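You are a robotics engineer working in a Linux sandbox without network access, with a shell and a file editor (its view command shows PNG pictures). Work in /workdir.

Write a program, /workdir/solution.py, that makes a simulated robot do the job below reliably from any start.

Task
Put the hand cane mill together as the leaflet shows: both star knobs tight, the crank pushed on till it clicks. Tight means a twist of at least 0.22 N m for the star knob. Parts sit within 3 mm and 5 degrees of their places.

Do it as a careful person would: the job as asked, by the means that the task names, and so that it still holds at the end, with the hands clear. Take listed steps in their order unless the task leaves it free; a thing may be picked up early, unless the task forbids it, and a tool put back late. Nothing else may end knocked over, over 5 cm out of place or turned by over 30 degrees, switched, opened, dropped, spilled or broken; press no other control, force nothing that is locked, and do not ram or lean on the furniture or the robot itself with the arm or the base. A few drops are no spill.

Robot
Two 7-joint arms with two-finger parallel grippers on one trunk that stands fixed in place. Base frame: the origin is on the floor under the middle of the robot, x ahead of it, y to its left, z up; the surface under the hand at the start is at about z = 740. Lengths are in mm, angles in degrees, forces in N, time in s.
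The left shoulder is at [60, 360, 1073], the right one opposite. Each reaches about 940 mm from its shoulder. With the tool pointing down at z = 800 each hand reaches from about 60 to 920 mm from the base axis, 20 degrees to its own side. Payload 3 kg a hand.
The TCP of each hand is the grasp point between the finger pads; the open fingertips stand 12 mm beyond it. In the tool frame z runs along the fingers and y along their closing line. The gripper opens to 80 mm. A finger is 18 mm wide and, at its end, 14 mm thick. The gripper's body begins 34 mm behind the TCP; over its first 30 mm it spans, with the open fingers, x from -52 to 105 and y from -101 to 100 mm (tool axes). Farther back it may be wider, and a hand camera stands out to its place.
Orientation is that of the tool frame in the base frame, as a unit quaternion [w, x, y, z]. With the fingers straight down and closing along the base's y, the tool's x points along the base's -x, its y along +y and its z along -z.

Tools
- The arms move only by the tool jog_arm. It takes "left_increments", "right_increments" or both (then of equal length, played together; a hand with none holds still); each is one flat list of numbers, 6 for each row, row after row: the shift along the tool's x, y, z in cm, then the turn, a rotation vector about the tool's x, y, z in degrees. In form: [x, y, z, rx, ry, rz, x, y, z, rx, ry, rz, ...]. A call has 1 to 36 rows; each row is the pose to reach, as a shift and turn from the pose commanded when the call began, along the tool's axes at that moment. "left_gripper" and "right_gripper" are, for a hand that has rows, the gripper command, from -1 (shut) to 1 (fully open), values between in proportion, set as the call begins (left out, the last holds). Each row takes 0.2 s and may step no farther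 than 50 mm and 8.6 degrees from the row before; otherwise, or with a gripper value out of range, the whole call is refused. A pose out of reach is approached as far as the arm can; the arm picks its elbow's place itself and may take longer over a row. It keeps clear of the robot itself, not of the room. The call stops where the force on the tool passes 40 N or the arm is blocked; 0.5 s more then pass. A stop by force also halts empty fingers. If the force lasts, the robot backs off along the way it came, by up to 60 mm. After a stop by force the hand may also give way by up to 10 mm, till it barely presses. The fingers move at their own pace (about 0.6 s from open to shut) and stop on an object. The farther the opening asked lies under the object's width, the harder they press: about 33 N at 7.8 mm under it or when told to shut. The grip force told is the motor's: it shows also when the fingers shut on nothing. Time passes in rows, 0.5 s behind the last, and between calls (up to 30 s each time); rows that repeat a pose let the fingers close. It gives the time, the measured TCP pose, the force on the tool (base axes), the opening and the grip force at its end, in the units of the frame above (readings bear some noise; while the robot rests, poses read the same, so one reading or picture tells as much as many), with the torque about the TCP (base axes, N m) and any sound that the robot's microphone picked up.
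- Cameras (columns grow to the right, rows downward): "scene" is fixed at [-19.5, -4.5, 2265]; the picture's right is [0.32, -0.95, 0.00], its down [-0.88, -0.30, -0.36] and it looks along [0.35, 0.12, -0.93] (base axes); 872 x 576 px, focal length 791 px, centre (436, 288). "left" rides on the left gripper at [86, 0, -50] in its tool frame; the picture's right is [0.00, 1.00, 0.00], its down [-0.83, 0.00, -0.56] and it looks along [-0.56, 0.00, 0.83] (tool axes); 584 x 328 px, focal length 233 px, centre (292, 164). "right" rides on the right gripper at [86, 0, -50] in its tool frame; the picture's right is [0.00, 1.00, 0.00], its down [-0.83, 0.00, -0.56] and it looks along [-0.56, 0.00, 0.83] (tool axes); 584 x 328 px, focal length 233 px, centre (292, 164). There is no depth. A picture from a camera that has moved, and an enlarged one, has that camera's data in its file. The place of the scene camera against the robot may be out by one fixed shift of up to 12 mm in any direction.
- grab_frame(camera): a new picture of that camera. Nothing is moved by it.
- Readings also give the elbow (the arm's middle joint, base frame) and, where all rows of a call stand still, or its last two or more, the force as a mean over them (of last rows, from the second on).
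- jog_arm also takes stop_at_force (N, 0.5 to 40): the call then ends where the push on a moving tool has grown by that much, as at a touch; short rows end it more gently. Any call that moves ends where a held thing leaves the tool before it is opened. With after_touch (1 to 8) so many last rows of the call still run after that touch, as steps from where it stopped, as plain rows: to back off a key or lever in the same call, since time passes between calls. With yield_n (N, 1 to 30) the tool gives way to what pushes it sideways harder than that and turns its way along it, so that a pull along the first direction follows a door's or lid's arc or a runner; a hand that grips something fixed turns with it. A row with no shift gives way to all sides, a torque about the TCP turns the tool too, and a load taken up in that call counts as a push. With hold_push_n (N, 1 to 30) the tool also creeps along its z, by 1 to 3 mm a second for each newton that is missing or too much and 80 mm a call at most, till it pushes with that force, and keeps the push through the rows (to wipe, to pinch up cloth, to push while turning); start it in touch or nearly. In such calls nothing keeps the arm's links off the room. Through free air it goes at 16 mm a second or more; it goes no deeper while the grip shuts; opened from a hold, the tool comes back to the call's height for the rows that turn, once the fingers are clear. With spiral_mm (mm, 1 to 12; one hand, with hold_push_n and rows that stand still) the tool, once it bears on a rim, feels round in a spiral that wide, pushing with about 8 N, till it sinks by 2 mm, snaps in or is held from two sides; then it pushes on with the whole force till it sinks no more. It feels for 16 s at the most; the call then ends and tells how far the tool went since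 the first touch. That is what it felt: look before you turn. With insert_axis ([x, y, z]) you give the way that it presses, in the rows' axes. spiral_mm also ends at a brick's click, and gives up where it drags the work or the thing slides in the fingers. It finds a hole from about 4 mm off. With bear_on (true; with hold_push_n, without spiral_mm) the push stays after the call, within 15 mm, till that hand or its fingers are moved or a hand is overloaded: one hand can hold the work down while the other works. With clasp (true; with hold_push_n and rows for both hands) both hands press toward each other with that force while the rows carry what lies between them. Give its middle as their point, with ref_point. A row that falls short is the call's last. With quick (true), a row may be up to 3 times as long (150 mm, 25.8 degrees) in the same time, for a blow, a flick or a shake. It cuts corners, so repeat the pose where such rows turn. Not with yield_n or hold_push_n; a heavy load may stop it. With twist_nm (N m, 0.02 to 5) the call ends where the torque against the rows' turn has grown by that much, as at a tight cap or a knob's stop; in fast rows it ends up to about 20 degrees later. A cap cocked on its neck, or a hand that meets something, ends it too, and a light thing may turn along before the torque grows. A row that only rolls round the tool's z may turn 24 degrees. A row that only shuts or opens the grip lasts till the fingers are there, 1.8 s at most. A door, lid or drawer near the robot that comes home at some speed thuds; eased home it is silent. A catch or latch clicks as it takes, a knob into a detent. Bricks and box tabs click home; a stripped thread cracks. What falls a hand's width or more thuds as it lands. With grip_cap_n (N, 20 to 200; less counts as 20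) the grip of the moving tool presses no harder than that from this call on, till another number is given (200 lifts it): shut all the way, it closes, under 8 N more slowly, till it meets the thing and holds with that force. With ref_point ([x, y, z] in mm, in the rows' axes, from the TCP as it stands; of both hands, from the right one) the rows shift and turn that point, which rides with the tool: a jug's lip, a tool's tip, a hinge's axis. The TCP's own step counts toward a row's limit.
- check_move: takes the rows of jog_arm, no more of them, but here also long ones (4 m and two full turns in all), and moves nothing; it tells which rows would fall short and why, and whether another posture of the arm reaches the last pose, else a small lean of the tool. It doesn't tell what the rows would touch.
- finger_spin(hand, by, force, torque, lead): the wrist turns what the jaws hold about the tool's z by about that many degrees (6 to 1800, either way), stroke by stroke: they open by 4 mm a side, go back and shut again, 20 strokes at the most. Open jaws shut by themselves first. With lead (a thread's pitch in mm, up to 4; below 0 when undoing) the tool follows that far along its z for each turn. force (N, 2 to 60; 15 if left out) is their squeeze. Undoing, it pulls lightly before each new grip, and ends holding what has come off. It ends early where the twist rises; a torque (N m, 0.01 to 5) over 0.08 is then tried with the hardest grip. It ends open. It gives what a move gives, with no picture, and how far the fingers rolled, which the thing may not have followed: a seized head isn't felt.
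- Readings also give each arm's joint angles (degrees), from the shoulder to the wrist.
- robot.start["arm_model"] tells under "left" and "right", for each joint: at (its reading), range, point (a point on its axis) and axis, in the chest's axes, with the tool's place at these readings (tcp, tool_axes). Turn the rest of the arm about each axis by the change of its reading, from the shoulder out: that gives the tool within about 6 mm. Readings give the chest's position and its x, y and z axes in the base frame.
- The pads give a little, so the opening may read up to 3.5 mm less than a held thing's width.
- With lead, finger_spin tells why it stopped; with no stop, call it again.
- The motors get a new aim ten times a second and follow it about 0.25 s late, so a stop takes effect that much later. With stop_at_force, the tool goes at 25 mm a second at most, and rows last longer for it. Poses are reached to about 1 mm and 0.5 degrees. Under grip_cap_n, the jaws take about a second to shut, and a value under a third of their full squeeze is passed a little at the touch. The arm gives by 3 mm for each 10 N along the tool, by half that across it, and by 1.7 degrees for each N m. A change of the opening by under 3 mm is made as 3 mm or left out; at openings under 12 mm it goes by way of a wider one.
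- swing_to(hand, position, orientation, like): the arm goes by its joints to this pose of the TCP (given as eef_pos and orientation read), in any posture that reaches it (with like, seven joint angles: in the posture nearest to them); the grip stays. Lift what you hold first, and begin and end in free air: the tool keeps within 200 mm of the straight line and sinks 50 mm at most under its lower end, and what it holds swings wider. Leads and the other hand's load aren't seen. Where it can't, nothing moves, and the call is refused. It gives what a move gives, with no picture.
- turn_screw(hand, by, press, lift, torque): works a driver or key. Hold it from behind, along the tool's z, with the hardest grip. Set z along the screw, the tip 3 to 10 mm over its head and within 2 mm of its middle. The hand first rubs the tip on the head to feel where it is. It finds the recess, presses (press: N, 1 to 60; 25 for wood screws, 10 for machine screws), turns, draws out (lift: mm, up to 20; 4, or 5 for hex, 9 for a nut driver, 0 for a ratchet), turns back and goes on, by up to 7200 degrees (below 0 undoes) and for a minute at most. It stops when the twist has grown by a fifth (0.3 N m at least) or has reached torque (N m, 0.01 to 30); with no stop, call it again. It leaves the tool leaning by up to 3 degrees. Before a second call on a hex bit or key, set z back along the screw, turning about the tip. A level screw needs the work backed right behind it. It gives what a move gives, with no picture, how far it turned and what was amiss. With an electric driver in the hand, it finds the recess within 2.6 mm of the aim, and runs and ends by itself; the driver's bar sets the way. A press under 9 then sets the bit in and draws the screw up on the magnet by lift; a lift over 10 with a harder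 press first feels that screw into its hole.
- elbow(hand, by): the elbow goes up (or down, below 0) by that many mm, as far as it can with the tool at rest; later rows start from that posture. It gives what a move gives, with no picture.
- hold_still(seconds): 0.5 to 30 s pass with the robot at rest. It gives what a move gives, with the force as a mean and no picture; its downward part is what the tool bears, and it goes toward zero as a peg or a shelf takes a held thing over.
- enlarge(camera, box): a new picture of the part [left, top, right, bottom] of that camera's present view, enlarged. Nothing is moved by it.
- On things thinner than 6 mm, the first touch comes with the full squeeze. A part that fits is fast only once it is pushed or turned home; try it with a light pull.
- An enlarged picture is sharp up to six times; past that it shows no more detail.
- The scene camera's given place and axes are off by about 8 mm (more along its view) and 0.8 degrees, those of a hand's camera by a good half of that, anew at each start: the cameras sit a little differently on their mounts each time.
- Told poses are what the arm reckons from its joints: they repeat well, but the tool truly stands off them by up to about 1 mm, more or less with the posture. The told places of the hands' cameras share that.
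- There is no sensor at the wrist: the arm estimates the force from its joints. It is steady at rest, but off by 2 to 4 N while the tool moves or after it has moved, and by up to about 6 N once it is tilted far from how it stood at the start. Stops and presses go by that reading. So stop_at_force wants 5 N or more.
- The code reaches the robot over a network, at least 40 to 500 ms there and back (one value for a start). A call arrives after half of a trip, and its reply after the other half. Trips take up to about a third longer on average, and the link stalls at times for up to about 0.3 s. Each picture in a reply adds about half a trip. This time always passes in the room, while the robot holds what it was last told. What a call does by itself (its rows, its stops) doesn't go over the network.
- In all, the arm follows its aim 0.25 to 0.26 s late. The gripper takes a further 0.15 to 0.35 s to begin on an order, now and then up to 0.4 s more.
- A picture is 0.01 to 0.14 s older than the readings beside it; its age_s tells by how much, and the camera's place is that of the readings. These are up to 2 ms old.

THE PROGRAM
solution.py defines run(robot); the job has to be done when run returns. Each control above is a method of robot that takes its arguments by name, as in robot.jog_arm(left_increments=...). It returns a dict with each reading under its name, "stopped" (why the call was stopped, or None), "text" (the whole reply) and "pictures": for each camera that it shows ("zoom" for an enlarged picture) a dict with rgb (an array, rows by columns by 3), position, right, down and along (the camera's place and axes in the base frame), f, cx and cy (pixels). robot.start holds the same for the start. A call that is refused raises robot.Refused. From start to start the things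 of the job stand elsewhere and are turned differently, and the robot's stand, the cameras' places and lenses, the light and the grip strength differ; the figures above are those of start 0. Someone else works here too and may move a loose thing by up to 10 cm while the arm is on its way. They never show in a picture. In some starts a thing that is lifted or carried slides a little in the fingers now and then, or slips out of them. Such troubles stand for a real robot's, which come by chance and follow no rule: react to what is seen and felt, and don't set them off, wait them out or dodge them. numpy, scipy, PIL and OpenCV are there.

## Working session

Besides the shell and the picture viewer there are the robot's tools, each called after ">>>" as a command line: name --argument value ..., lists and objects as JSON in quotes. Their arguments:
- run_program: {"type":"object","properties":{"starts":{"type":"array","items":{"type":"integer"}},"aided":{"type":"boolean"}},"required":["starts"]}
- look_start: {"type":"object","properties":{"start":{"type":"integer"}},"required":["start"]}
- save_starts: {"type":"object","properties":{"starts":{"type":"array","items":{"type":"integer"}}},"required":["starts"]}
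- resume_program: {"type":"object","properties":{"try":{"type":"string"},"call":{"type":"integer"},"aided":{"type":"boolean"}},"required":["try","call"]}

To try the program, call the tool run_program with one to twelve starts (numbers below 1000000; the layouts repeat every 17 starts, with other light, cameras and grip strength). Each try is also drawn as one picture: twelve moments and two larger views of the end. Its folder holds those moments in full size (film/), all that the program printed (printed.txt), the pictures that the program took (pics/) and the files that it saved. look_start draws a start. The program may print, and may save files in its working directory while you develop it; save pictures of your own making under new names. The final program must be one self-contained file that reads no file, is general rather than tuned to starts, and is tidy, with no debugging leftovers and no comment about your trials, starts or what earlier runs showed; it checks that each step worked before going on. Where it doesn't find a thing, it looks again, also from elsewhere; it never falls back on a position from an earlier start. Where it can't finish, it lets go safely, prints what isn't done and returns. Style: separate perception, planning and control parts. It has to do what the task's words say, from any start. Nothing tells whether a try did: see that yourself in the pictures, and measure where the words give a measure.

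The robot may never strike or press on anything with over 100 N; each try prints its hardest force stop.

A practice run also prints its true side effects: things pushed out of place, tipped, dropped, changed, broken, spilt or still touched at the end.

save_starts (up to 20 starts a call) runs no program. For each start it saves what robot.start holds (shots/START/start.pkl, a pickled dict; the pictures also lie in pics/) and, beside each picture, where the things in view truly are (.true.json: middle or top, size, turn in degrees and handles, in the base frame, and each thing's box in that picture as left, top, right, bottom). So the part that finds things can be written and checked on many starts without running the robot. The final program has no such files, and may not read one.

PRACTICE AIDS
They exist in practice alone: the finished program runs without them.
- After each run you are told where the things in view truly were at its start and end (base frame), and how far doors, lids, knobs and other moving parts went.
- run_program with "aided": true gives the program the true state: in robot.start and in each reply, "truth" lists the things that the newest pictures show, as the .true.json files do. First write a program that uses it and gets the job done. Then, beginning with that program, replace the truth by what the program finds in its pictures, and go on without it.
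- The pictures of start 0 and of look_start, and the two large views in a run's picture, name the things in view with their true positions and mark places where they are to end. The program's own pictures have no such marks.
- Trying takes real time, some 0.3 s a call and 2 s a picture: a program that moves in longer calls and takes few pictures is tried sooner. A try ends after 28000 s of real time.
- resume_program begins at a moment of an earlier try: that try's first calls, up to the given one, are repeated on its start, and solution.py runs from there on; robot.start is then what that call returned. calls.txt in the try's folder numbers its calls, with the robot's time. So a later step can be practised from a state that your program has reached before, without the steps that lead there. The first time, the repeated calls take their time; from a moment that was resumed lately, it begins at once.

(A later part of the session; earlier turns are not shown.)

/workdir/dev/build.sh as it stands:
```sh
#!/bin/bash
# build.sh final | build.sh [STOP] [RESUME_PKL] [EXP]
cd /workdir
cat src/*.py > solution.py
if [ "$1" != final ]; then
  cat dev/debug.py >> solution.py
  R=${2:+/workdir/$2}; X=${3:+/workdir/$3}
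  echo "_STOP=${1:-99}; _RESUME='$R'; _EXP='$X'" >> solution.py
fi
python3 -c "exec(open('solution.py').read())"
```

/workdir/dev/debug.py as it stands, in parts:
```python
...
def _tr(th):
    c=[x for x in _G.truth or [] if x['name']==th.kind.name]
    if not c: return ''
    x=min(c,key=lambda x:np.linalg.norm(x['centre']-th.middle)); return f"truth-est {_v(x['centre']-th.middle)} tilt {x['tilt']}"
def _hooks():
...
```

>>> run_program --starts '[40001,51393,62785,74177,85569,96961,108353,219756,331159,442562,553965,665368]'

```text
start 40001: the program ran to its end; ended at 1543 s after 661 calls; force stops 0; side effects: none; picture: runs/060_start40001/film.png
truly, at the start (base frame, mm): juice pan middle [355.0, 92.0, 752.0], turned -100.0 degrees; pulp sieve middle [699.0, 691.0, 750.0], turned 119.0 degrees; low bearing block middle [416.0, 286.0, 749.0], turned -148.0 degrees; tall bearing block middle [520.0, 62.0, 764.0], turned -121.0 degrees; pinned bearing block middle [437.0, -145.0, 755.0], turned -140.0 degrees; rubber buffer middle [770.0, -267.0, 748.0], turned 6.0 degrees; low bearing block middle [690.0, -298.0, 749.0], turned 11.0 degrees; tall bearing block middle [511.0, -70.0, 764.0], turned -82.0 degrees; pinned bearing block middle [672.0, 2.0, 755.0], turned -128.0 degrees; rubber buffer middle [711.0, -63.0, 748.0], turned -178.0 degrees; short roller middle [658.0, 440.0, 776.0], turned 11.0 degrees; long roller middle [743.0, 443.0, 776.0], turned 11.0 degrees; bridge plate middle [709.0, 127.0, 759.0], turned -102.0 degrees; gear cover middle [389.0, 418.0, 811.0], turned 13.0 degrees; star knob middle [542.0, -226.0, 754.0], turned 87.0 degrees; star knob middle [594.0, 35.0, 754.0], turned -92.0 degrees
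truly, at the end (base frame, mm): juice pan middle [550.0, 204.0, 762.0], turned -93.0 degrees; pulp sieve middle [550.0, 204.0, 772.0], turned 87.0 degrees; pinned bearing block middle [547.0, 146.0, 876.0], turned -93.0 degrees; rubber buffer middle [547.0, 146.0, 887.0], turned 168.0 degrees; low bearing block middle [547.0, 146.0, 803.0], turned -93.0 degrees; tall bearing block middle [547.0, 146.0, 836.0], turned 87.0 degrees; pinned bearing block middle [553.0, 262.0, 876.0], turned 87.0 degrees; rubber buffer middle [553.0, 263.0, 887.0], turned -131.0 degrees; short roller middle [551.0, 214.0, 812.0], turned -3.0 degrees; long roller middle [550.0, 201.0, 861.0], turned 177.0 degrees; bridge plate middle [550.0, 204.0, 901.0], turned -93.0 degrees; gear cover middle [555.0, 296.0, 821.0], turned -93.0 degrees; star knob middle [574.0, 261.0, 920.0], turned 89.0 degrees; star knob middle [526.0, 147.0, 920.0], turned -137.0 degrees; crank middle [543.0, 77.0, 817.0], turned 1.0 degrees
The mill is put together.

start 51393: the program ran to its end; ended at 1664 s after 736 calls; force stops 0; side effects: none; picture: runs/060_start51393/film.png
truly, at the start (base frame, mm): juice pan middle [450.0, 291.0, 752.0], turned -43.0 degrees; pulp sieve middle [651.0, 596.0, 750.0], turned -52.0 degrees; low bearing block middle [603.0, -355.0, 749.0], turned 15.0 degrees; tall bearing block middle [651.0, -267.0, 764.0], turned 83.0 degrees; pinned bearing block middle [822.0, -10.0, 755.0], turned -27.0 degrees; rubber buffer middle [659.0, -17.0, 748.0], turned -142.0 degrees; low bearing block middle [650.0, 30.0, 749.0], turned -103.0 degrees; tall bearing block middle [898.0, -185.0, 764.0], turned 166.0 degrees; pinned bearing block middle [498.0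, -24.0, 755.0], turned -165.0 degrees; rubber buffer middle [730.0, -140.0, 748.0], turned 179.0 degrees; short roller middle [726.0, 360.0, 776.0], turned 4.0 degrees; long roller middle [811.0, 353.0, 776.0], turned 4.0 degrees; bridge plate middle [796.0, 119.0, 759.0], turned -70.0 degrees; gear cover middle [861.0, 562.0, 811.0], turned -56.0 degrees; star knob middle [690.0, -78.0, 754.0], turned -124.0 degrees; star knob middle [385.0, -149.0, 754.0], turned 118.0 degrees
truly, at the end (base frame, mm): juice pan middle [613.0, 168.0, 762.0], turned -92.0 degrees; pulp sieve middle [614.0, 169.0, 772.0], turned -92.0 degrees; low bearing block middle [611.0, 111.0, 803.0], turned -92.0 degrees; tall bearing block middle [611.0, 111.0, 836.0], turned 87.0 degrees; pinned bearing block middle [617.0, 228.0, 876.0], turned 87.0 degrees; rubber buffer middle [611.0, 112.0, 887.0], turned 125.0 degrees; low bearing block middle [617.0, 227.0, 803.0], turned 88.0 degrees; tall bearing block middle [617.0, 228.0, 836.0], turned -93.0 degrees; pinned bearing block middle [611.0, 111.0, 876.0], turned -93.0 degrees; short roller middle [614.0, 179.0, 812.0], turned -3.0 degrees; long roller middle [614.0, 168.0, 861.0], turned 177.0 degrees; bridge plate middle [614.0, 169.0, 901.0], turned -92.0 degrees; gear cover middle [619.0, 262.0, 821.0], turned -92.0 degrees; star knob middle [590.0, 112.0, 920.0], turned -141.0 degrees; star knob middle [638.0, 226.0, 920.0], turned 158.0 degrees; crank middle [608.0, 44.0, 817.0], turned -2.0 degrees
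The mill is put together.

start 62785: the program ran to its end; ended at 1362 s after 571 calls; force stops 0; side effects: none; picture: runs/060_start62785/film.png
truly, at the start (base frame, mm): juice pan middle [397.0, 294.0, 752.0], turned -125.0 degrees; pulp sieve middle [399.0, 507.0, 750.0], turned -83.0 degrees; low bearing block middle [710.0, 1.0, 749.0], turned 170.0 degrees; tall bearing block middle [592.0, -77.0, 764.0], turned -3.0 degrees; pinned bearing block middle [300.0, 170.0, 755.0], turned 109.0 degrees; rubber buffer middle [505.0, 43.0, 748.0], turned -41.0 degrees; low bearing block middle [429.0, 182.0, 749.0], turned -27.0 degrees; tall bearing block middle [577.0, 44.0, 764.0], turned 86.0 degrees; pinned bearing block middle [597.0, -10.0, 755.0], turned 147.0 degrees; rubber buffer middle [789.0, -161.0, 748.0], turned 116.0 degrees; short roller middle [653.0, 399.0, 776.0], turned -1.0 degrees; long roller middle [737.0, 384.0, 776.0], turned -1.0 degrees; bridge plate middle [682.0, 184.0, 759.0], turned -75.0 degrees; gear cover middle [684.0, 585.0, 811.0], turned -40.0 degrees; star knob middle [488.0, -35.0, 754.0], turned 118.0 degrees; star knob middle [480.0, -192.0, 754.0], turned -105.0 degrees
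truly, at the end (base frame, mm): juice pan middle [533.0, 162.0, 762.0], turned -91.0 degrees; pulp sieve middle [533.0, 163.0, 772.0], turned -92.0 degrees; low bearing block middle [533.0, 105.0, 803.0], turned -91.0 degrees; tall bearing block middle [532.0, 105.0, 836.0], turned 89.0 degrees; pinned bearing block middle [534.0, 222.0, 876.0], turned 89.0 degrees; rubber buffer middle [534.0, 222.0, 887.0], turned 141.0 degrees; tall bearing block middle [534.0, 222.0, 836.0], turned -91.0 degrees; pinned bearing block middle [532.0, 105.0, 876.0], turned 89.0 degrees; rubber buffer middle [532.0, 105.0, 887.0], turned -155.0 degrees; short roller middle [534.0, 173.0, 812.0], turned -1.0 degrees; long roller middle [533.0, 161.0, 861.0], turned 179.0 degrees; bridge plate middle [533.0, 163.0, 901.0], turned -91.0 degrees; gear cover middle [535.0, 256.0, 821.0], turned -91.0 degrees; star knob middle [511.0, 106.0, 920.0], turned 106.0 degrees; star knob middle [556.0, 221.0, 920.0], turned -141.0 degrees; crank middle [531.0, 37.0, 817.0], turned 18.0 degrees
The mill is put together.

start 74177: the program ran to its end; ended at 1405 s after 554 calls; force stops 0; side effects: none; picture: runs/060_start74177/film.png
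truly, at the start (base frame, mm): juice pan middle [428.0, 331.0, 752.0], turned -37.0 degrees; pulp sieve middle [447.0, 506.0, 750.0], turned 90.0 degrees; low bearing block middle [827.0, -97.0, 749.0], turned 106.0 degrees; tall bearing block middle [427.0, -37.0, 764.0], turned -62.0 degrees; pinned bearing block middle [768.0, 117.0, 755.0], turned -87.0 degrees; rubber buffer middle [556.0, -152.0, 748.0], turned -41.0 degrees; low bearing block middle [570.0, -97.0, 749.0], turned 168.0 degrees; tall bearing block middle [630.0, -334.0, 764.0], turned -154.0 degrees; pinned bearing block middle [437.0, -228.0, 755.0], turned 79.0 degrees; rubber buffer middle [565.0, -383.0, 748.0], turned -62.0 degrees; short roller middle [661.0, 290.0, 776.0], turned -9.0 degrees; long roller middle [741.0, 263.0, 776.0], turned -9.0 degrees; bridge plate middle [758.0, 4.0, 759.0], turned -85.0 degrees; gear cover middle [717.0, 554.0, 811.0], turned 118.0 degrees; star knob middle [692.0, -75.0, 754.0], turned -152.0 degrees; star knob middle [674.0, -186.0, 754.0], turned 6.0 degrees
truly, at the end (base frame, mm): juice pan middle [593.0, 49.0, 762.0], turned -85.0 degrees; pulp sieve middle [594.0, 48.0, 772.0], turned 95.0 degrees; tall bearing block middle [598.0, -8.0, 836.0], turned 95.0 degrees; pinned bearing block middle [598.0, -8.0, 876.0], turned -85.0 degrees; rubber buffer middle [589.0, 109.0, 887.0], turned -92.0 degrees; low bearing block middle [598.0, -7.0, 803.0], turned 94.0 degrees; pinned bearing block middle [589.0, 109.0, 876.0], turned -85.0 degrees; rubber buffer middle [599.0, -8.0, 887.0], turned -90.0 degrees; short roller middle [592.0, 61.0, 812.0], turned 5.0 degrees; long roller middle [594.0, 48.0, 861.0], turned -175.0 degrees; bridge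 plate middle [593.0, 50.0, 901.0], turned -85.0 degrees; gear cover middle [585.0, 142.0, 821.0], turned -85.0 degrees; star knob middle [609.0, 110.0, 920.0], turned -13.0 degrees; star knob middle [577.0, -9.0, 920.0], turned 48.0 degrees; crank middle [604.0, -76.0, 817.0], turned 6.0 degrees
The mill is put together.

start 85569: the program ran to its end; ended at 1308 s after 572 calls; force stops 0; side effects: none; picture: runs/060_start85569/film.png
truly, at the start (base frame, mm): juice pan middle [526.0, 415.0, 752.0], turned 153.0 degrees; pulp sieve middle [606.0, 627.0, 750.0], turned -25.0 degrees; low bearing block middle [618.0, -42.0, 749.0], turned -173.0 degrees; tall bearing block middle [752.0, 224.0, 764.0], turned 156.0 degrees; pinned bearing block middle [503.0, 51.0, 755.0], turned -136.0 degrees; rubber buffer middle [596.0, -122.0, 748.0], turned -9.0 degrees; low bearing block middle [648.0, 38.0, 749.0], turned 19.0 degrees; tall bearing block middle [391.0, -95.0, 764.0], turned 46.0 degrees; pinned bearing block middle [435.0, 277.0, 755.0], turned -105.0 degrees; rubber buffer middle [342.0, 7.0, 748.0], turned -42.0 degrees; short roller middle [651.0, 454.0, 776.0], turned 6.0 degrees; long roller middle [736.0, 450.0, 776.0], turned 6.0 degrees; bridge plate middle [759.0, 112.0, 759.0], turned -101.0 degrees; gear cover middle [791.0, 638.0, 811.0], turned 158.0 degrees; star knob middle [564.0, 88.0, 754.0], turned 168.0 degrees; star knob middle [703.0, -61.0, 754.0], turned 99.0 degrees
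truly, at the end (base frame, mm): juice pan middle [592.0, 193.0, 762.0], turned 91.0 degrees; pulp sieve middle [593.0, 192.0, 772.0], turned -89.0 degrees; low bearing block middle [591.0, 251.0, 803.0], turned -89.0 degrees; tall bearing block middle [591.0, 252.0, 836.0], turned -89.0 degrees; pinned bearing block middle [591.0, 252.0, 876.0], turned -89.0 degrees; low bearing block middle [594.0, 135.0, 803.0], turned -89.0 degrees; tall bearing block middle [594.0, 135.0, 836.0], turned 92.0 degrees; pinned bearing block middle [594.0, 135.0, 876.0], turned 91.0 degrees; rubber buffer middle [593.0, 134.0, 887.0], turned -160.0 degrees; short roller middle [592.0, 203.0, 812.0], turned 1.0 degrees; long roller middle [593.0, 192.0, 861.0], turned -179.0 degrees; bridge plate middle [592.0, 193.0, 901.0], turned -89.0 degrees; gear cover middle [590.0, 286.0, 821.0], turned -88.0 degrees; star knob middle [612.0, 252.0, 920.0], turned 160.0 degrees; star knob middle [572.0, 135.0, 920.0], turned 109.0 degrees; crank middle [596.0, 68.0, 817.0], turned 2.0 degrees
The mill is put together.

start 96961: the program ran to its end; ended at 1253 s after 542 calls; force stops 0; side effects: none; picture: runs/060_start96961/film.png
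truly, at the start (base frame, mm): juice pan middle [366.0, 216.0, 752.0], turned 161.0 degrees; pulp sieve middle [414.0, 492.0, 750.0], turned -74.0 degrees; low bearing block middle [635.0, 89.0, 749.0], turned -89.0 degrees; tall bearing block middle [685.0, 304.0, 764.0], turned 10.0 degrees; pinned bearing block middle [641.0, -314.0, 755.0], turned -174.0 degrees; rubber buffer middle [406.0, -70.0, 748.0], turned -53.0 degrees; low bearing block middle [622.0, -127.0, 749.0], turned -179.0 degrees; tall bearing block middle [527.0, -215.0, 764.0], turned 175.0 degrees; pinned bearing block middle [646.0, 25.0, 755.0], turned 89.0 degrees; rubber buffer middle [725.0, 1.0, 748.0], turned -100.0 degrees; short roller middle [605.0, 440.0, 776.0], turned 31.0 degrees; long roller middle [684.0, 472.0, 776.0], turned 31.0 degrees; bridge plate middle [741.0, 135.0, 759.0], turned -87.0 degrees; gear cover middle [724.0, 636.0, 811.0], turned 97.0 degrees; star knob middle [808.0, -169.0, 754.0], turned -124.0 degrees; star knob middle [450.0, -328.0, 754.0], turned 137.0 degrees
truly, at the end (base frame, mm): juice pan middle [543.0, 199.0, 762.0], turned 96.0 degrees; pulp sieve middle [542.0, 199.0, 772.0], turned -84.0 degrees; tall bearing block middle [549.0, 141.0, 836.0], turned 96.0 degrees; pinned bearing block middle [537.0, 258.0, 876.0], turned -84.0 degrees; rubber buffer middle [549.0, 142.0, 887.0], turned -2.0 degrees; low bearing block middle [549.0, 142.0, 803.0], turned 96.0 degrees; tall bearing block middle [537.0, 258.0, 836.0], turned -84.0 degrees; pinned bearing block middle [549.0, 142.0, 876.0], turned 96.0 degrees; rubber buffer middle [537.0, 258.0, 887.0], turned -33.0 degrees; short roller middle [542.0, 211.0, 812.0], turned 5.0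 degrees; long roller middle [543.0, 198.0, 861.0], turned -174.0 degrees; bridge plate middle [543.0, 200.0, 901.0], turned -84.0 degrees; gear cover middle [534.0, 291.0, 821.0], turned -84.0 degrees; star knob middle [528.0, 140.0, 920.0], turned -20.0 degrees; star knob middle [558.0, 259.0, 920.0], turned -124.0 degrees; crank middle [556.0, 74.0, 817.0], turned 6.0 degrees
The mill is put together.

start 108353: the program ran to its end; ended at 2224 s after 1187 calls; force stops 0; side effects: none; picture: runs/060_start108353/film.png
truly, at the start (base frame, mm): juice pan middle [501.0, 329.0, 752.0], turned -150.0 degrees; pulp sieve middle [585.0, 648.0, 750.0], turned -110.0 degrees; low bearing block middle [807.0, -242.0, 749.0], turned -158.0 degrees; tall bearing block middle [402.0, 71.0, 764.0], turned 46.0 degrees; pinned bearing block middle [716.0, -170.0, 755.0], turned -172.0 degrees; rubber buffer middle [553.0, -379.0, 748.0], turned 32.0 degrees; low bearing block middle [522.0, -199.0, 749.0], turned -28.0 degrees; tall bearing block middle [499.0, -127.0, 764.0], turned -150.0 degrees; pinned bearing block middle [452.0, -20.0, 755.0], turned -88.0 degrees; rubber buffer middle [551.0, -314.0, 748.0], turned 133.0 degrees; short roller middle [634.0, 430.0, 776.0], turned -4.0 degrees; long roller middle [716.0, 410.0, 776.0], turned -4.0 degrees; bridge plate middle [706.0, 29.0, 759.0], turned -115.0 degrees; gear cover middle [790.0, 351.0, 811.0], turned -2.0 degrees; star knob middle [425.0, -281.0, 754.0], turned -104.0 degrees; star knob middle [416.0, -90.0, 754.0], turned 121.0 degrees
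truly, at the end (base frame, mm): juice pan middle [553.0, 113.0, 762.0], turned 92.0 degrees; pulp sieve middle [554.0, 113.0, 772.0], turned 91.0 degrees; low bearing block middle [360.0, 300.0, 749.0], turned -90.0 degrees; tall bearing block middle [402.0, 71.0, 764.0], turned 46.0 degrees; pinned bearing block middle [716.0, -170.0, 755.0], turned -172.0 degrees; rubber buffer middle [553.0, -379.0, 748.0], turned 32.0 degrees; low bearing block middle [522.0, -199.0, 749.0], turned -28.0 degrees; tall bearing block middle [499.0, -127.0, 764.0], turned -150.0 degrees; pinned bearing block middle [452.0, -20.0, 755.0], turned -88.0 degrees; rubber buffer middle [551.0, -314.0, 748.0], turned 133.0 degrees; short roller middle [634.0, 430.0, 776.0], turned -4.0 degrees; long roller middle [716.0, 410.0, 776.0], turned -4.0 degrees; bridge plate middle [450.0, 479.0, 745.0], turned -30.0 degrees; gear cover middle [790.0, 351.0, 811.0], turned -2.0 degrees; star knob middle [425.0, -281.0, 754.0], turned -104.0 degrees; star knob middle [416.0, -90.0, 754.0], turned 121.0 degrees
Stopped: the pulp sieve could not be brought to hand.
Not fitted: pulp sieve, low bearing block, low bearing block, short roller, tall bearing block, tall bearing block, long roller, pinned bearing block, pinned bearing block, rubber buffer, rubber buffer, bridge plate, star knob, star knob, gear cover, crank.

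start 219756: the program ran to its end; ended at 1298 s after 591 calls; force stops 0; side effects: none; picture: runs/060_start219756/film.png
truly, at the start (base frame, mm): juice pan middle [410.0, 290.0, 752.0], turned -122.0 degrees; pulp sieve middle [376.0, 546.0, 750.0], turned 66.0 degrees; low bearing block middle [497.0, 79.0, 749.0], turned -152.0 degrees; tall bearing block middle [849.0, -83.0, 764.0], turned -91.0 degrees; pinned bearing block middle [777.0, 47.0, 755.0], turned -176.0 degrees; rubber buffer middle [490.0, 191.0, 748.0], turned 152.0 degrees; low bearing block middle [502.0, -58.0, 749.0], turned -3.0 degrees; tall bearing block middle [680.0, 59.0, 764.0], turned 14.0 degrees; pinned bearing block middle [390.0, 111.0, 755.0], turned -161.0 degrees; rubber buffer middle [674.0, 129.0, 748.0], turned 52.0 degrees; short roller middle [637.0, 508.0, 776.0], turned -9.0 degrees; long roller middle [718.0, 482.0, 776.0], turned -9.0 degrees; bridge plate middle [755.0, 226.0, 759.0], turned -101.0 degrees; gear cover middle [800.0, 656.0, 811.0], turned 34.0 degrees; star knob middle [577.0, 71.0, 754.0], turned 137.0 degrees; star knob middle [601.0, -292.0, 754.0], turned -112.0 degrees
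truly, at the end (base frame, mm): juice pan middle [580.0, 232.0, 762.0], turned -86.0 degrees; pulp sieve middle [581.0, 233.0, 772.0], turned 93.0 degrees; low bearing block middle [584.0, 175.0, 803.0], turned -87.0 degrees; tall bearing block middle [577.0, 292.0, 836.0], turned 93.0 degrees; pinned bearing block middle [577.0, 292.0, 876.0], turned -87.0 degrees; tall bearing block middle [584.0, 175.0, 836.0], turned 94.0 degrees; pinned bearing block middle [584.0, 175.0, 876.0], turned 94.0 degrees; rubber buffer middle [584.0, 175.0, 887.0], turned -65.0 degrees; short roller middle [580.0, 244.0, 812.0], turned 4.0 degrees; long roller middle [581.0, 232.0, 861.0], turned -176.0 degrees; bridge plate middle [581.0, 234.0, 901.0], turned -86.0 degrees; gear cover middle [575.0, 326.0, 821.0], turned -87.0 degrees; star knob middle [563.0, 174.0, 920.0], turned 167.0 degrees; star knob middle [598.0, 293.0, 920.0], turned -17.0 degrees; crank middle [589.0, 108.0, 817.0], turned 4.0 degrees
The mill is put together.

start 331159: the program ran to its end; ended at 1735 s after 721 calls; force stops 0; side effects: none; picture: runs/060_start331159/film.png
truly, at the start (base frame, mm): juice pan middle [466.0, 344.0, 752.0], turned 78.0 degrees; pulp sieve middle [484.0, 510.0, 750.0], turned -76.0 degrees; low bearing block middle [681.0, 25.0, 749.0], turned -70.0 degrees; tall bearing block middle [822.0, -72.0, 764.0], turned 76.0 degrees; pinned bearing block middle [435.0, 164.0, 755.0], turned 168.0 degrees; rubber buffer middle [456.0, -301.0, 748.0], turned 136.0 degrees; low bearing block middle [708.0, -80.0, 749.0], turned 96.0 degrees; tall bearing block middle [598.0, -22.0, 764.0], turned 126.0 degrees; pinned bearing block middle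 [721.0, -176.0, 755.0], turned -91.0 degrees; rubber buffer middle [653.0, -272.0, 748.0], turned 159.0 degrees; short roller middle [613.0, 475.0, 776.0], turned 15.0 degrees; long roller middle [697.0, 485.0, 776.0], turned 15.0 degrees; bridge plate middle [715.0, 196.0, 759.0], turned -66.0 degrees; gear cover middle [704.0, 684.0, 811.0], turned 67.0 degrees; star knob middle [595.0, -359.0, 754.0], turned 80.0 degrees; star knob middle [393.0, -5.0, 754.0], turned -143.0 degrees
truly, at the end (base frame, mm): juice pan middle [553.0, 169.0, 762.0], turned 93.0 degrees; pulp sieve middle [551.0, 168.0, 772.0], turned -87.0 degrees; low bearing block middle [555.0, 111.0, 803.0], turned 93.0 degrees; pinned bearing block middle [549.0, 227.0, 876.0], turned -87.0 degrees; rubber buffer middle [556.0, 111.0, 887.0], turned -147.0 degrees; tall bearing block middle [555.0, 110.0, 836.0], turned -87.0 degrees; pinned bearing block middle [555.0, 110.0, 876.0], turned -87.0 degrees; rubber buffer middle [550.0, 227.0, 887.0], turned -64.0 degrees; short roller middle [552.0, 179.0, 812.0], turned 3.0 degrees; long roller middle [552.0, 167.0, 861.0], turned -177.0 degrees; bridge plate middle [553.0, 168.0, 901.0], turned -87.0 degrees; gear cover middle [548.0, 261.0, 821.0], turned -87.0 degrees; star knob middle [534.0, 109.0, 920.0], turned 105.0 degrees; star knob middle [571.0, 227.0, 920.0], turned -138.0 degrees; crank middle [559.0, 42.0, 817.0], turned 7.0 degrees
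The mill is put together.

start 442562: the program ran to its end; ended at 1437 s after 609 calls; force stops 0; side effects: none; picture: runs/060_start442562/film.png
truly, at the start (base frame, mm): juice pan middle [342.0, 282.0, 752.0], turned 118.0 degrees; pulp sieve middle [375.0, 444.0, 750.0], turned 60.0 degrees; low bearing block middle [634.0, -34.0, 749.0], turned -81.0 degrees; tall bearing block middle [492.0, -130.0, 764.0], turned 108.0 degrees; pinned bearing block middle [411.0, 114.0, 755.0], turned -169.0 degrees; rubber buffer middle [546.0, -139.0, 748.0], turned 92.0 degrees; low bearing block middle [507.0, -20.0, 749.0], turned -120.0 degrees; tall bearing block middle [608.0, -118.0, 764.0], turned -156.0 degrees; pinned bearing block middle [506.0, -353.0, 755.0], turned 80.0 degrees; rubber buffer middle [821.0, -197.0, 748.0], turned -139.0 degrees; short roller middle [532.0, 327.0, 776.0], turned -4.0 degrees; long roller middle [615.0, 309.0, 776.0], turned -4.0 degrees; bridge plate middle [688.0, 80.0, 759.0], turned -88.0 degrees; gear cover middle [722.0, 431.0, 811.0], turned -164.0 degrees; star knob middle [427.0, -407.0, 754.0], turned -103.0 degrees; star knob middle [700.0, -171.0, 754.0], turned -49.0 degrees
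truly, at the end (base frame, mm): juice pan middle [527.0, 81.0, 762.0], turned 91.0 degrees; pulp sieve middle [527.0, 81.0, 772.0], turned 91.0 degrees; low bearing block middle [528.0, 23.0, 803.0], turned -89.0 degrees; tall bearing block middle [529.0, 23.0, 836.0], turned -89.0 degrees; pinned bearing block middle [529.0, 23.0, 876.0], turned -89.0 degrees; rubber buffer middle [529.0, 23.0, 887.0], turned 140.0 degrees; tall bearing block middle [527.0, 140.0, 836.0], turned -89.0 degrees; pinned bearing block middle [527.0, 140.0, 876.0], turned -89.0 degrees; rubber buffer middle [526.0, 140.0, 887.0], turned -19.0 degrees; short roller middle [528.0, 92.0, 812.0], turned 1.0 degrees; long roller middle [528.0, 80.0, 861.0], turned -179.0 degrees; bridge plate middle [528.0, 81.0, 901.0], turned -89.0 degrees; gear cover middle [526.0, 174.0, 821.0], turned -89.0 degrees; star knob middle [507.0, 23.0, 920.0], turned -79.0 degrees; star knob middle [548.0, 140.0, 920.0], turned -9.0 degrees; crank middle [530.0, -44.0, 817.0], turned 2.0 degrees
The mill is put together.

start 553965: the program ran to its end; ended at 1654 s after 712 calls; force stops 0; side effects: none; picture: runs/060_start553965/film.png
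truly, at the start (base frame, mm): juice pan middle [408.0, 289.0, 752.0], turned 3.0 degrees; pulp sieve middle [606.0, 702.0, 750.0], turned -82.0 degrees; low bearing block middle [453.0, -258.0, 749.0], turned 125.0 degrees; tall bearing block middle [732.0, -252.0, 764.0], turned 23.0 degrees; pinned bearing block middle [561.0, 38.0, 755.0], turned -115.0 degrees; rubber buffer middle [581.0, -163.0, 748.0], turned 174.0 degrees; low bearing block middle [351.0, 24.0, 749.0], turned -108.0 degrees; tall bearing block middle [520.0, -68.0, 764.0], turned -108.0 degrees; pinned bearing block middle [458.0, 160.0, 755.0], turned 131.0 degrees; rubber buffer middle [802.0, 2.0, 748.0], turned -73.0 degrees; short roller middle [611.0, 478.0, 776.0], turned -28.0 degrees; long roller middle [679.0, 428.0, 776.0], turned -28.0 degrees; bridge plate middle [703.0, 83.0, 759.0], turned -75.0 degrees; gear cover middle [833.0, 609.0, 811.0], turned 28.0 degrees; star knob middle [622.0, 98.0, 754.0], turned -5.0 degrees; star knob middle [424.0, -144.0, 754.0], turned 83.0 degrees
truly, at the end (base frame, mm): juice pan middle [586.0, 233.0, 762.0], turned -90.0 degrees; pulp sieve middle [587.0, 233.0, 772.0], turned -90.0 degrees; tall bearing block middle [586.0, 176.0, 836.0], turned -90.0 degrees; rubber buffer middle [586.0, 176.0, 887.0], turned -67.0 degrees; low bearing block middle [586.0, 176.0, 803.0], turned 90.0 degrees; pinned bearing block middle [586.0, 175.0, 876.0], turned -90.0 degrees; rubber buffer middle [586.0, 292.0, 887.0], turned -102.0 degrees; short roller middle [586.0, 244.0, 812.0], turned 0.0 degrees; long roller middle [586.0, 232.0, 861.0], turned -180.0 degrees; bridge plate middle [587.0, 234.0, 901.0], turned -90.0 degrees; gear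 cover middle [587.0, 326.0, 821.0], turned -90.0 degrees; star knob middle [565.0, 176.0, 920.0], turned -18.0 degrees; star knob middle [608.0, 292.0, 920.0], turned 166.0 degrees; crank middle [586.0, 107.0, 817.0], turned 1.0 degrees
The mill is put together.

start 665368: the program ran to its end; ended at 1317 s after 555 calls; force stops 0; side effects: none; picture: runs/060_start665368/film.png
truly, at the start (base frame, mm): juice pan middle [407.0, 314.0, 752.0], turned 125.0 degrees; pulp sieve middle [537.0, 515.0, 750.0], turned 32.0 degrees; low bearing block middle [528.0, -3.0, 749.0], turned -8.0 degrees; tall bearing block middle [675.0, -38.0, 764.0], turned 178.0 degrees; pinned bearing block middle [710.0, 65.0, 755.0], turned 165.0 degrees; rubber buffer middle [631.0, 29.0, 748.0], turned 145.0 degrees; low bearing block middle [604.0, -65.0, 749.0], turned 88.0 degrees; tall bearing block middle [867.0, -307.0, 764.0], turned 164.0 degrees; pinned bearing block middle [452.0, 177.0, 755.0], turned 9.0 degrees; rubber buffer middle [456.0, -191.0, 748.0], turned -116.0 degrees; short roller middle [694.0, 396.0, 776.0], turned 21.0 degrees; long roller middle [777.0, 413.0, 776.0], turned 21.0 degrees; bridge plate middle [794.0, 143.0, 759.0], turned -73.0 degrees; gear cover middle [721.0, 572.0, 811.0], turned -115.0 degrees; star knob middle [844.0, -8.0, 754.0], turned 26.0 degrees; star knob middle [480.0, -253.0, 754.0], turned -118.0 degrees
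truly, at the end (base frame, mm): juice pan middle [621.0, 179.0, 762.0], turned 94.0 degrees; pulp sieve middle [621.0, 178.0, 772.0], turned -86.0 degrees; low bearing block middle [626.0, 122.0, 803.0], turned 94.0 degrees; tall bearing block middle [626.0, 122.0, 836.0], turned 94.0 degrees; rubber buffer middle [627.0, 122.0, 887.0], turned 105.0 degrees; tall bearing block middle [617.0, 238.0, 836.0], turned 94.0 degrees; pinned bearing block middle [626.0, 122.0, 876.0], turned -86.0 degrees; short roller middle [621.0, 190.0, 812.0], turned 5.0 degrees; long roller middle [622.0, 177.0, 861.0], turned -176.0 degrees; bridge plate middle [622.0, 179.0, 901.0], turned -86.0 degrees; gear cover middle [615.0, 271.0, 821.0], turned -86.0 degrees; star knob middle [639.0, 239.0, 920.0], turned -75.0 degrees; star knob middle [605.0, 120.0, 920.0], turned -129.0 degrees; crank middle [632.0, 53.0, 817.0], turned 5.0 degrees
The mill is put together.
```

```bash
cd /workdir; ls runs/060_start108353; ls runs/060_start108353/pics | wc -l; ls runs/060_start108353/pics | sed -n '40,100p' | tr '\n' ' ' | cut -c1-900; sed -n '100,175p' runs/060_start108353/calls.txt | cut -c1-60 | awk '{printf "%s | ",$0}' | cut -c1-3000
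```

```text
calls.txt
film
film.png
pics
printed.txt
solution.py
1578
042_zoom.png 043_zoom.json 043_zoom.png 044_zoom.json 044_zoom.png 046_zoom.json 046_zoom.png 047_zoom.json 047_zoom.png 048_zoom.json 048_zoom.png 049_zoom.json 049_zoom.png 050_zoom.json 050_zoom.png 052_zoom.json 052_zoom.png 053_zoom.json 053_zoom.png 054_zoom.json 054_zoom.png 055_zoom.json 055_zoom.png 056_zoom.json 056_zoom.png 058_zoom.json 058_zoom.png 059_zoom.json 059_zoom.png 060_zoom.json 060_zoom.png 061_zoom.json 061_zoom.png 062_zoom.json 062_zoom.png 063_zoom.json 063_zoom.png 065_zoom.json 065_zoom.png 066_zoom.json 066_zoom.png 067_zoom.json 067_zoom.png 068_zoom.json 068_zoom.png 069_scene.json 069_scene.png 073_left.json 073_left.png 080_left.json 080_left.png 084_left.json 084_left.png 092_left.json 092_left.png 1000_zoom.json 1000_zoom.png 1001_zoom.json 1001_zoom.png 1002_zoom.json 1002_zoom.png 
100 179.0 s grab_frame | 101 182.4 s jog_arm | 102 183.6 s jog_arm | 103 184.6 s jog_arm | 104 185.6 s jog_arm | 105 186.6 s jog_arm | 106 187.6 s jog_arm | 107 188.6 s jog_arm | 108 190.4 s jog_arm | 109 194.0 s jog_arm | 110 196.4 s jog_arm | 111 200.3 s swing_to | 112 200.6 s grab_frame | 113 205.8 s swing_to | 114 209.2 s jog_arm | 115 209.5 s grab_frame | 116 210.0 s enlarge | 117 214.5 s jog_arm | 118 214.8 s grab_frame | 119 215.2 s enlarge | 120 221.0 s jog_arm | 121 222.7 s jog_arm | 122 223.1 s grab_frame | 123 223.5 s enlarge | 124 232.3 s jog_arm | 125 232.5 s grab_frame | 126 233.0 s enlarge | 127 233.6 s grab_frame | 128 246.4 s jog_arm | 129 250.2 s swing_to | 130 250.4 s grab_frame | 131 251.3 s enlarge | 132 252.2 s enlarge | 133 253.0 s enlarge | 134 253.9 s enlarge | 135 254.8 s enlarge | 136 255.6 s enlarge | 137 256.4 s enlarge | 138 257.2 s enlarge | 139 258.1 s enlarge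 | 140 258.9 s enlarge | 141 259.9 s enlarge | 142 260.9 s grab_frame | 143 261.8 s enlarge | 144 262.8 s enlarge | 145 263.7 s enlarge | 146 264.6 s enlarge | 147 265.5 s enlarge | 148 266.4 s enlarge | 149 267.4 s enlarge | 150 268.4 s enlarge | 151 269.3 s enlarge | 152 270.3 s enlarge | 153 271.3 s enlarge | 154 273.9 s jog_arm | 155 278.4 s swing_to | 156 278.8 s grab_frame | 157 279.5 s enlarge | 158 280.2 s enlarge | 159 281.0 s enlarge | 160 281.8 s enlarge | 161 282.7 s enlarge | 162 283.6 s enlarge | 163 284.4 s enlarge | 164 285.4 s enlarge | 165 286.3 s enlarge | 166 287.2 s enlarge | 167 288.0 s enlarge | 168 288.8 s enlarge | 169 295.5 s jog_arm | 170 300.3 s jog_arm | 171 301.5 s elbow | 172 301.8 s grab_frame | 173 302.3 s enlarge | 174 306.4 s jog_arm | 175 306.7 s grab_frame | 
```

```bash
cd /workdir && sed -n '/    def confirm/,/    def leads/p;/    def remeasure/,/    def pan_error/p;/^def in_place/,/^def \|^class /p' src/*.py | head -60; bash dev/build.sh 3
```

```text
def in_place(pose, places):
    return any(np.less(apart(pose, place), (3, 5)).all() for place in places)


def family_of(kind):
    def remeasure(self, views, thing):
        """A fixed thing's pose as the arm reckons it in its present posture."""
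        others = self.solids(thing)
        pose = fit(views, thing.kind.shape, thing.pose, [0.5, 0.5, 0.3, 0.03, 0.03, 0.1], 2, others)
        return pose if rated(views, thing.kind, pose, others).score > FAIR_MATCH else thing.pose

    def pan_error(self, views):
    def confirm(self, views, thing, poses):
        """Whether the views show a thing in one of some poses; if so, that pose is noted."""
        others = self.solids(thing)
        guess = best(rated(views, thing.kind, pose, others) for pose in poses).pose
        if thing.kind in (PAN, SIEVE):
            guess = search(views, thing.kind, guess, 9, 8, others).pose
        pose = fit(views, thing.kind.shape, guess, [1.5, 1.5, 0.2, 0.2, 0.2, 2], 3, others, shift(*guess[:3, 3]))
        thing.score = rated(views, thing.kind, pose, others).score
        seen = thing.score > FAIR_MATCH and in_place(pose, poses)
        if seen:
            thing.pose = pose
        return seen

    def leads(self, views, kind, place):
```

>>> run_program --starts '[108353]' --aided true

```text
start 108353: the program ran to its end; ended at 322 s after 173 calls; force stops 0; side effects: none; picture: runs/061_start108353/film.png
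truly, at the start (base frame, mm): juice pan middle [501.0, 329.0, 752.0], turned -150.0 degrees; pulp sieve middle [585.0, 648.0, 750.0], turned -110.0 degrees; low bearing block middle [807.0, -242.0, 749.0], turned -158.0 degrees; tall bearing block middle [402.0, 71.0, 764.0], turned 46.0 degrees; pinned bearing block middle [716.0, -170.0, 755.0], turned -172.0 degrees; rubber buffer middle [553.0, -379.0, 748.0], turned 32.0 degrees; low bearing block middle [522.0, -199.0, 749.0], turned -28.0 degrees; tall bearing block middle [499.0, -127.0, 764.0], turned -150.0 degrees; pinned bearing block middle [452.0, -20.0, 755.0], turned -88.0 degrees; rubber buffer middle [551.0, -314.0, 748.0], turned 133.0 degrees; short roller middle [634.0, 430.0, 776.0], turned -4.0 degrees; long roller middle [716.0, 410.0, 776.0], turned -4.0 degrees; bridge plate middle [706.0, 29.0, 759.0], turned -115.0 degrees; gear cover middle [790.0, 351.0, 811.0], turned -2.0 degrees; star knob middle [425.0, -281.0, 754.0], turned -104.0 degrees; star knob middle [416.0, -90.0, 754.0], turned 121.0 degrees
truly, at the end (base frame, mm): juice pan middle [553.0, 110.0, 762.0], turned 91.0 degrees; pulp sieve middle [553.0, 111.0, 772.0], turned 91.0 degrees; low bearing block middle [552.0, 171.0, 803.0], turned -89.0 degrees; tall bearing block middle [402.0, 71.0, 764.0], turned 46.0 degrees; pinned bearing block middle [716.0, -170.0, 755.0], turned -172.0 degrees; rubber buffer middle [553.0, -379.0, 748.0], turned 32.0 degrees; low bearing block middle [554.0, 54.0, 803.0], turned 91.0 degrees; tall bearing block middle [499.0, -127.0, 764.0], turned -150.0 degrees; pinned bearing block middle [452.0, -20.0, 755.0], turned -88.0 degrees; rubber buffer middle [551.0, -314.0, 748.0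], turned 133.0 degrees; short roller middle [634.0, 430.0, 776.0], turned -4.0 degrees; long roller middle [716.0, 410.0, 776.0], turned -4.0 degrees; bridge plate middle [706.0, 29.0, 759.0], turned -115.0 degrees; gear cover middle [790.0, 351.0, 811.0], turned -2.0 degrees; star knob middle [425.0, -281.0, 754.0], turned -104.0 degrees; star knob middle [416.0, -90.0, 754.0], turned 121.0 degrees
Not fitted: short roller, tall bearing block, tall bearing block, long roller, pinned bearing block, pinned bearing block, rubber buffer, rubber buffer, bridge plate, star knob, star knob, gear cover, crank.
EXC SystemExit('stop')
filled 4 cpu 24 wall 296 rss 216
```

```bash
cd /workdir && cp dev/final_v10.py solution.py; grep -v "^  [0-9]" runs/061_start108353/log.txt | sed -n '1,40p' | grep -v "^stock" | awk '/STEP 2/{exit} 1' | sed 's/truth-est/te/' | cut -c1-140; cd runs/060_start108353/pics; ls | grep png | awk -F_ '$1>=69 && $1<=127 && length($1)==3' | tr '\n' ' '; cd /workdir; python3 - <<'E'
import cv2,numpy as np
d='runs/060_start108353/pics/'
import glob
fs=[glob.glob(d+f'{n:03d}_*.png') for n in (84,92,100,116,119,123,126,173)]
ims=[]
for f in fs:
    if f:
        im=cv2.resize(cv2.imread(f[0]),(440,247)); cv2.putText(im,f[0][-13:],(3,12),0,.45,(0,255,255)); ims.append(im)
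while len(ims)%4: ims.append(ims[0]*0)
cv2.imwrite('view/a.jpg',np.vstack([np.hstack(ims[k:k+4]) for k in range(0,len(ims),4)]))
E
```

```text
calib [-1.12 0.34 -1.36 -0.41 -0.30 -0.31] frame [553.44 112.91 739.53 0.00 -0.00 1.47] score 0.59 <1>
calib [-1.87 1.97 3.18 0.05 -0.04 0.17] frame [553.11 112.83 739.47 -0.00 0.00 1.44] score 0.63 <2>
align True [3.18 -9.66 -10.91 0.60 0.23 0.69]
==== STEP 0 juice pan call 56 t 61.7
PLAN juice pan left seat from [499 330] to [553 113 749] cost 3+0 w 2.5 lean 0
inspect juice   0.42 [0.2 -2.1 -0.0 0.0 -0.0 2.0] te [0.7 0.7 0.3] tilt 0 <4>
held juice  0.51 [-0.4 0.1 -0.3 -0.3 0.8 -0.0] te [0.4 -2.2 -0.5] tilt 1 <5>
remeasure frame True [-0.2 0.0 0.0 0.0 -0.0 0.0]
held juice  0.47 [-0.2 0.2 -0.2 -0.4 0.2 -0.0] te [0.1 -2.6 0.5] tilt 1 <6>
remeasure frame True [-0.2 0.1 -0.0 0.0 0.0 -0.0]
held juice  0.50 [-0.0 0.1 -0.1 0.0 0.1 -0.0] te [-0.5 -2.1 0.3] tilt 1 <7>
remeasure frame True [-0.3 0.0 -0.0 -0.0 0.0 -0.0]
confirm juice  True 0.55 vis 0.70 [1.3 -0.7 -0.1 -0.1 -0.0 0.6] te [-0.8 -3.1 0.9] tilt 0 <8>
==== STEP 1 pulp sieve call 81 t 134.9
PLAN pulp sieve left seat from [584 651] to [554 114 761] cost 2+0 w 4.8 lean 0
inspect pulp s  0.46 [-2.1 -1.7 -0.0 -0.0 0.0 -0.2] te [0.1 -0.8 -0.3] tilt 0 <9>
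held pulp s 0.63 [0.1 -0.0 0.2 -0.2 -0.2 0.0] te [-0.3 0.3 0.9] tilt 0 <10>
remeasure juice  True [0.6 -0.4 -0.2 0.0 -0.0 0.0]
held pulp s 0.47 [0.1 0.2 0.2 0.0 -0.1 -0.0] te [-0.5 0.1 1.1] tilt 0 <11>
remeasure juice  False [0.0 0.0 0.0 -0.0 -0.0 -0.0]
held pulp s 0.48 [0.7 0.2 -2.4 0.0 5.6 0.0] te [-0.8 -1.0 -0.4] tilt 2 <12>
remeasure frame True [-0.0 -0.4 0.2 0.0 0.0 0.0]
!! SETBACK the left hand did not arrive: out of reach
identify pulp s [553 113 764] True pulp s 0.62 [553 111 770] up [-0.00 0.01 1.00] te [-0.2 -0.4 1.6] tilt 0 <13>
069_scene.png 073_left.png 080_left.png 084_left.png 092_left.png 101_left.png 102_zoom.png 104_scene.png 106_left.png 107_zoom.png 114_left.png 119_left.png 122_left.png 
```

View /workdir/view/a.jpg

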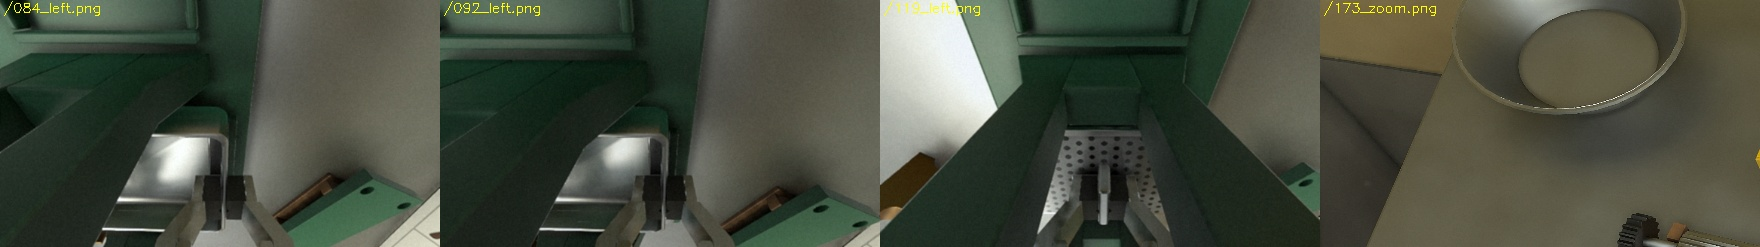

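```bash
cd /workdir && awk '/<11>/{p=1} /STEP 2/{exit} p' runs/061_start108353/log.txt | sed "s/{'stop_at_force': //; s/'insert_axis[^}]*//; s/M \[[^]]*\]//" | head -22 | cut -c1-250; sed -n '84,101p' runs/060_start108353/calls.txt | awk '{printf "%s | ",$0}'
```

```text
held pulp s 0.47 [0.1 0.2 0.2 0.0 -0.1 -0.0] truth-est [-0.5 0.1 1.1] tilt 0 <11>
remeasure juice  False [0.0 0.0 0.0 -0.0 -0.0 -0.0]
  96 172s l jog_a n2 8.0} [553.4 116.0 798.2] F [0 0 -0]  w 5.3 q [21 28 5 126 -6 26 -57] 
  97 174s l jog_a n9 8.0} [553.4 116.0 790.7] F [0 1 0]  w 5.3 q [21 29 4 126 -7 26 -57] ## {'stopped': "stopped in row 6 (left hand): TOUCH"}
  98 181s l jog_a n3 {'hold_push_n': 8.0, 'spiral_mm': 3, } [553.4 115.6 779.7] F [0 0 1]  w 5.3 q [18 30 7 127 -4 22 -58] ## {'stopped': 'stopped in row 3 (left hand): it sank and bears again, or is held from two sides', 'the left tool went since th
  99 182s l jog_a n1 8.0} [553.5 115.5 779.6] F [0 0 3]  w 5.3 q [18 30 7 127 -4 22 -58] 
held pulp s 0.48 [0.7 0.2 -2.4 0.0 5.6 0.0] truth-est [-0.8 -1.0 -0.4] tilt 2 <12>
remeasure frame True [-0.0 -0.4 0.2 0.0 0.0 0.0]
  101 186s l jog_a n12 12} [552.1 112.5 778.8] F [1 1 5]  w 5.3 q [16 31 10 127 -3 21 -62] 
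  102 187s l jog_a n2 8.0} [551.6 111.4 778.7] F [0 -2 5]  w 5.3 q [15 31 11 127 -2 21 -63] 
  103 188s l jog_a n1 8.0} [551.9 111.6 778.6] F [-0 -3 6]  w 5.3 q [15 31 10 127 -2 21 -63] 
  104 189s l jog_a n1 8.0} [552.4 112.4 778.5] F [-1 -7 4]  w 5.3 q [15 31 10 127 -3 21 -63] 
  105 190s l jog_a n1 8.0} [552.8 112.8 778.3] F [-3 -8 4]  w 5.3 q [16 31 10 127 -3 21 -62] 
  106 191s l jog_a n1 8.0} [553.2 112.8 778.3] F [-3 -6 9]  w 5.3 q [16 31 9 127 -3 21 -62] 
  107 193s l jog_a n1 {'gripper': -0.68} [552.9 113.2 778.2] F [-0 0 0]  w 13.2 q [16 31 9 127 -3 21 -62] 
  108 196s l jog_a n14  [554.3 135.8 961.5] F [0 2 -2]  w 13.2 q [7 7 16 129 5 43 -69] 
!! SETBACK the left hand did not arrive: out of reach
  109 199s l jog_a n8  [553.1 136.1 1079.7] F [1 0 -1]  w 13.2 q [8 -1 16 119 0 62 -64] 
  110 202s l swing n0  [99.8 689.5 1133.1] F [2 1 -0]  w 13.2 q [-81 -42 -1 147 -1 74 -22] 
  112 208s l swing n0  [532.2 71.2 1080.0] F [1 2 -1]  w 13.2 q [17 1 14 116 -0 63 95] 
  113 212s l jog_a n8 {'gripper': 1.0} [533.2 71.5 942.0] F [-0 -0 0]  w 80.1 q [18 11 14 125 -4 44 98] 
  116 217s l jog_a n18 {'gripper': 1.0} [511.7 133.0 941.9] F [0 1 1]  w 80.1 q [10 4 16 135 -1 41 1] 
84 141.3 s enlarge | 85 141.9 s grab_frame | 86 148.9 s jog_arm | 87 149.3 s grab_frame | 88 149.7 s enlarge | 89 153.8 s jog_arm | 90 155.4 s jog_arm | 91 157.3 s jog_arm | 92 164.1 s jog_arm | 93 164.4 s grab_frame | 94 165.8 s jog_arm | 95 166.8 s jog_arm | 96 174.6 s jog_arm | 97 174.9 s grab_frame | 98 176.3 s jog_arm | 99 178.7 s jog_arm | 100 179.0 s grab_frame | 101 182.4 s jog_arm | 
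```

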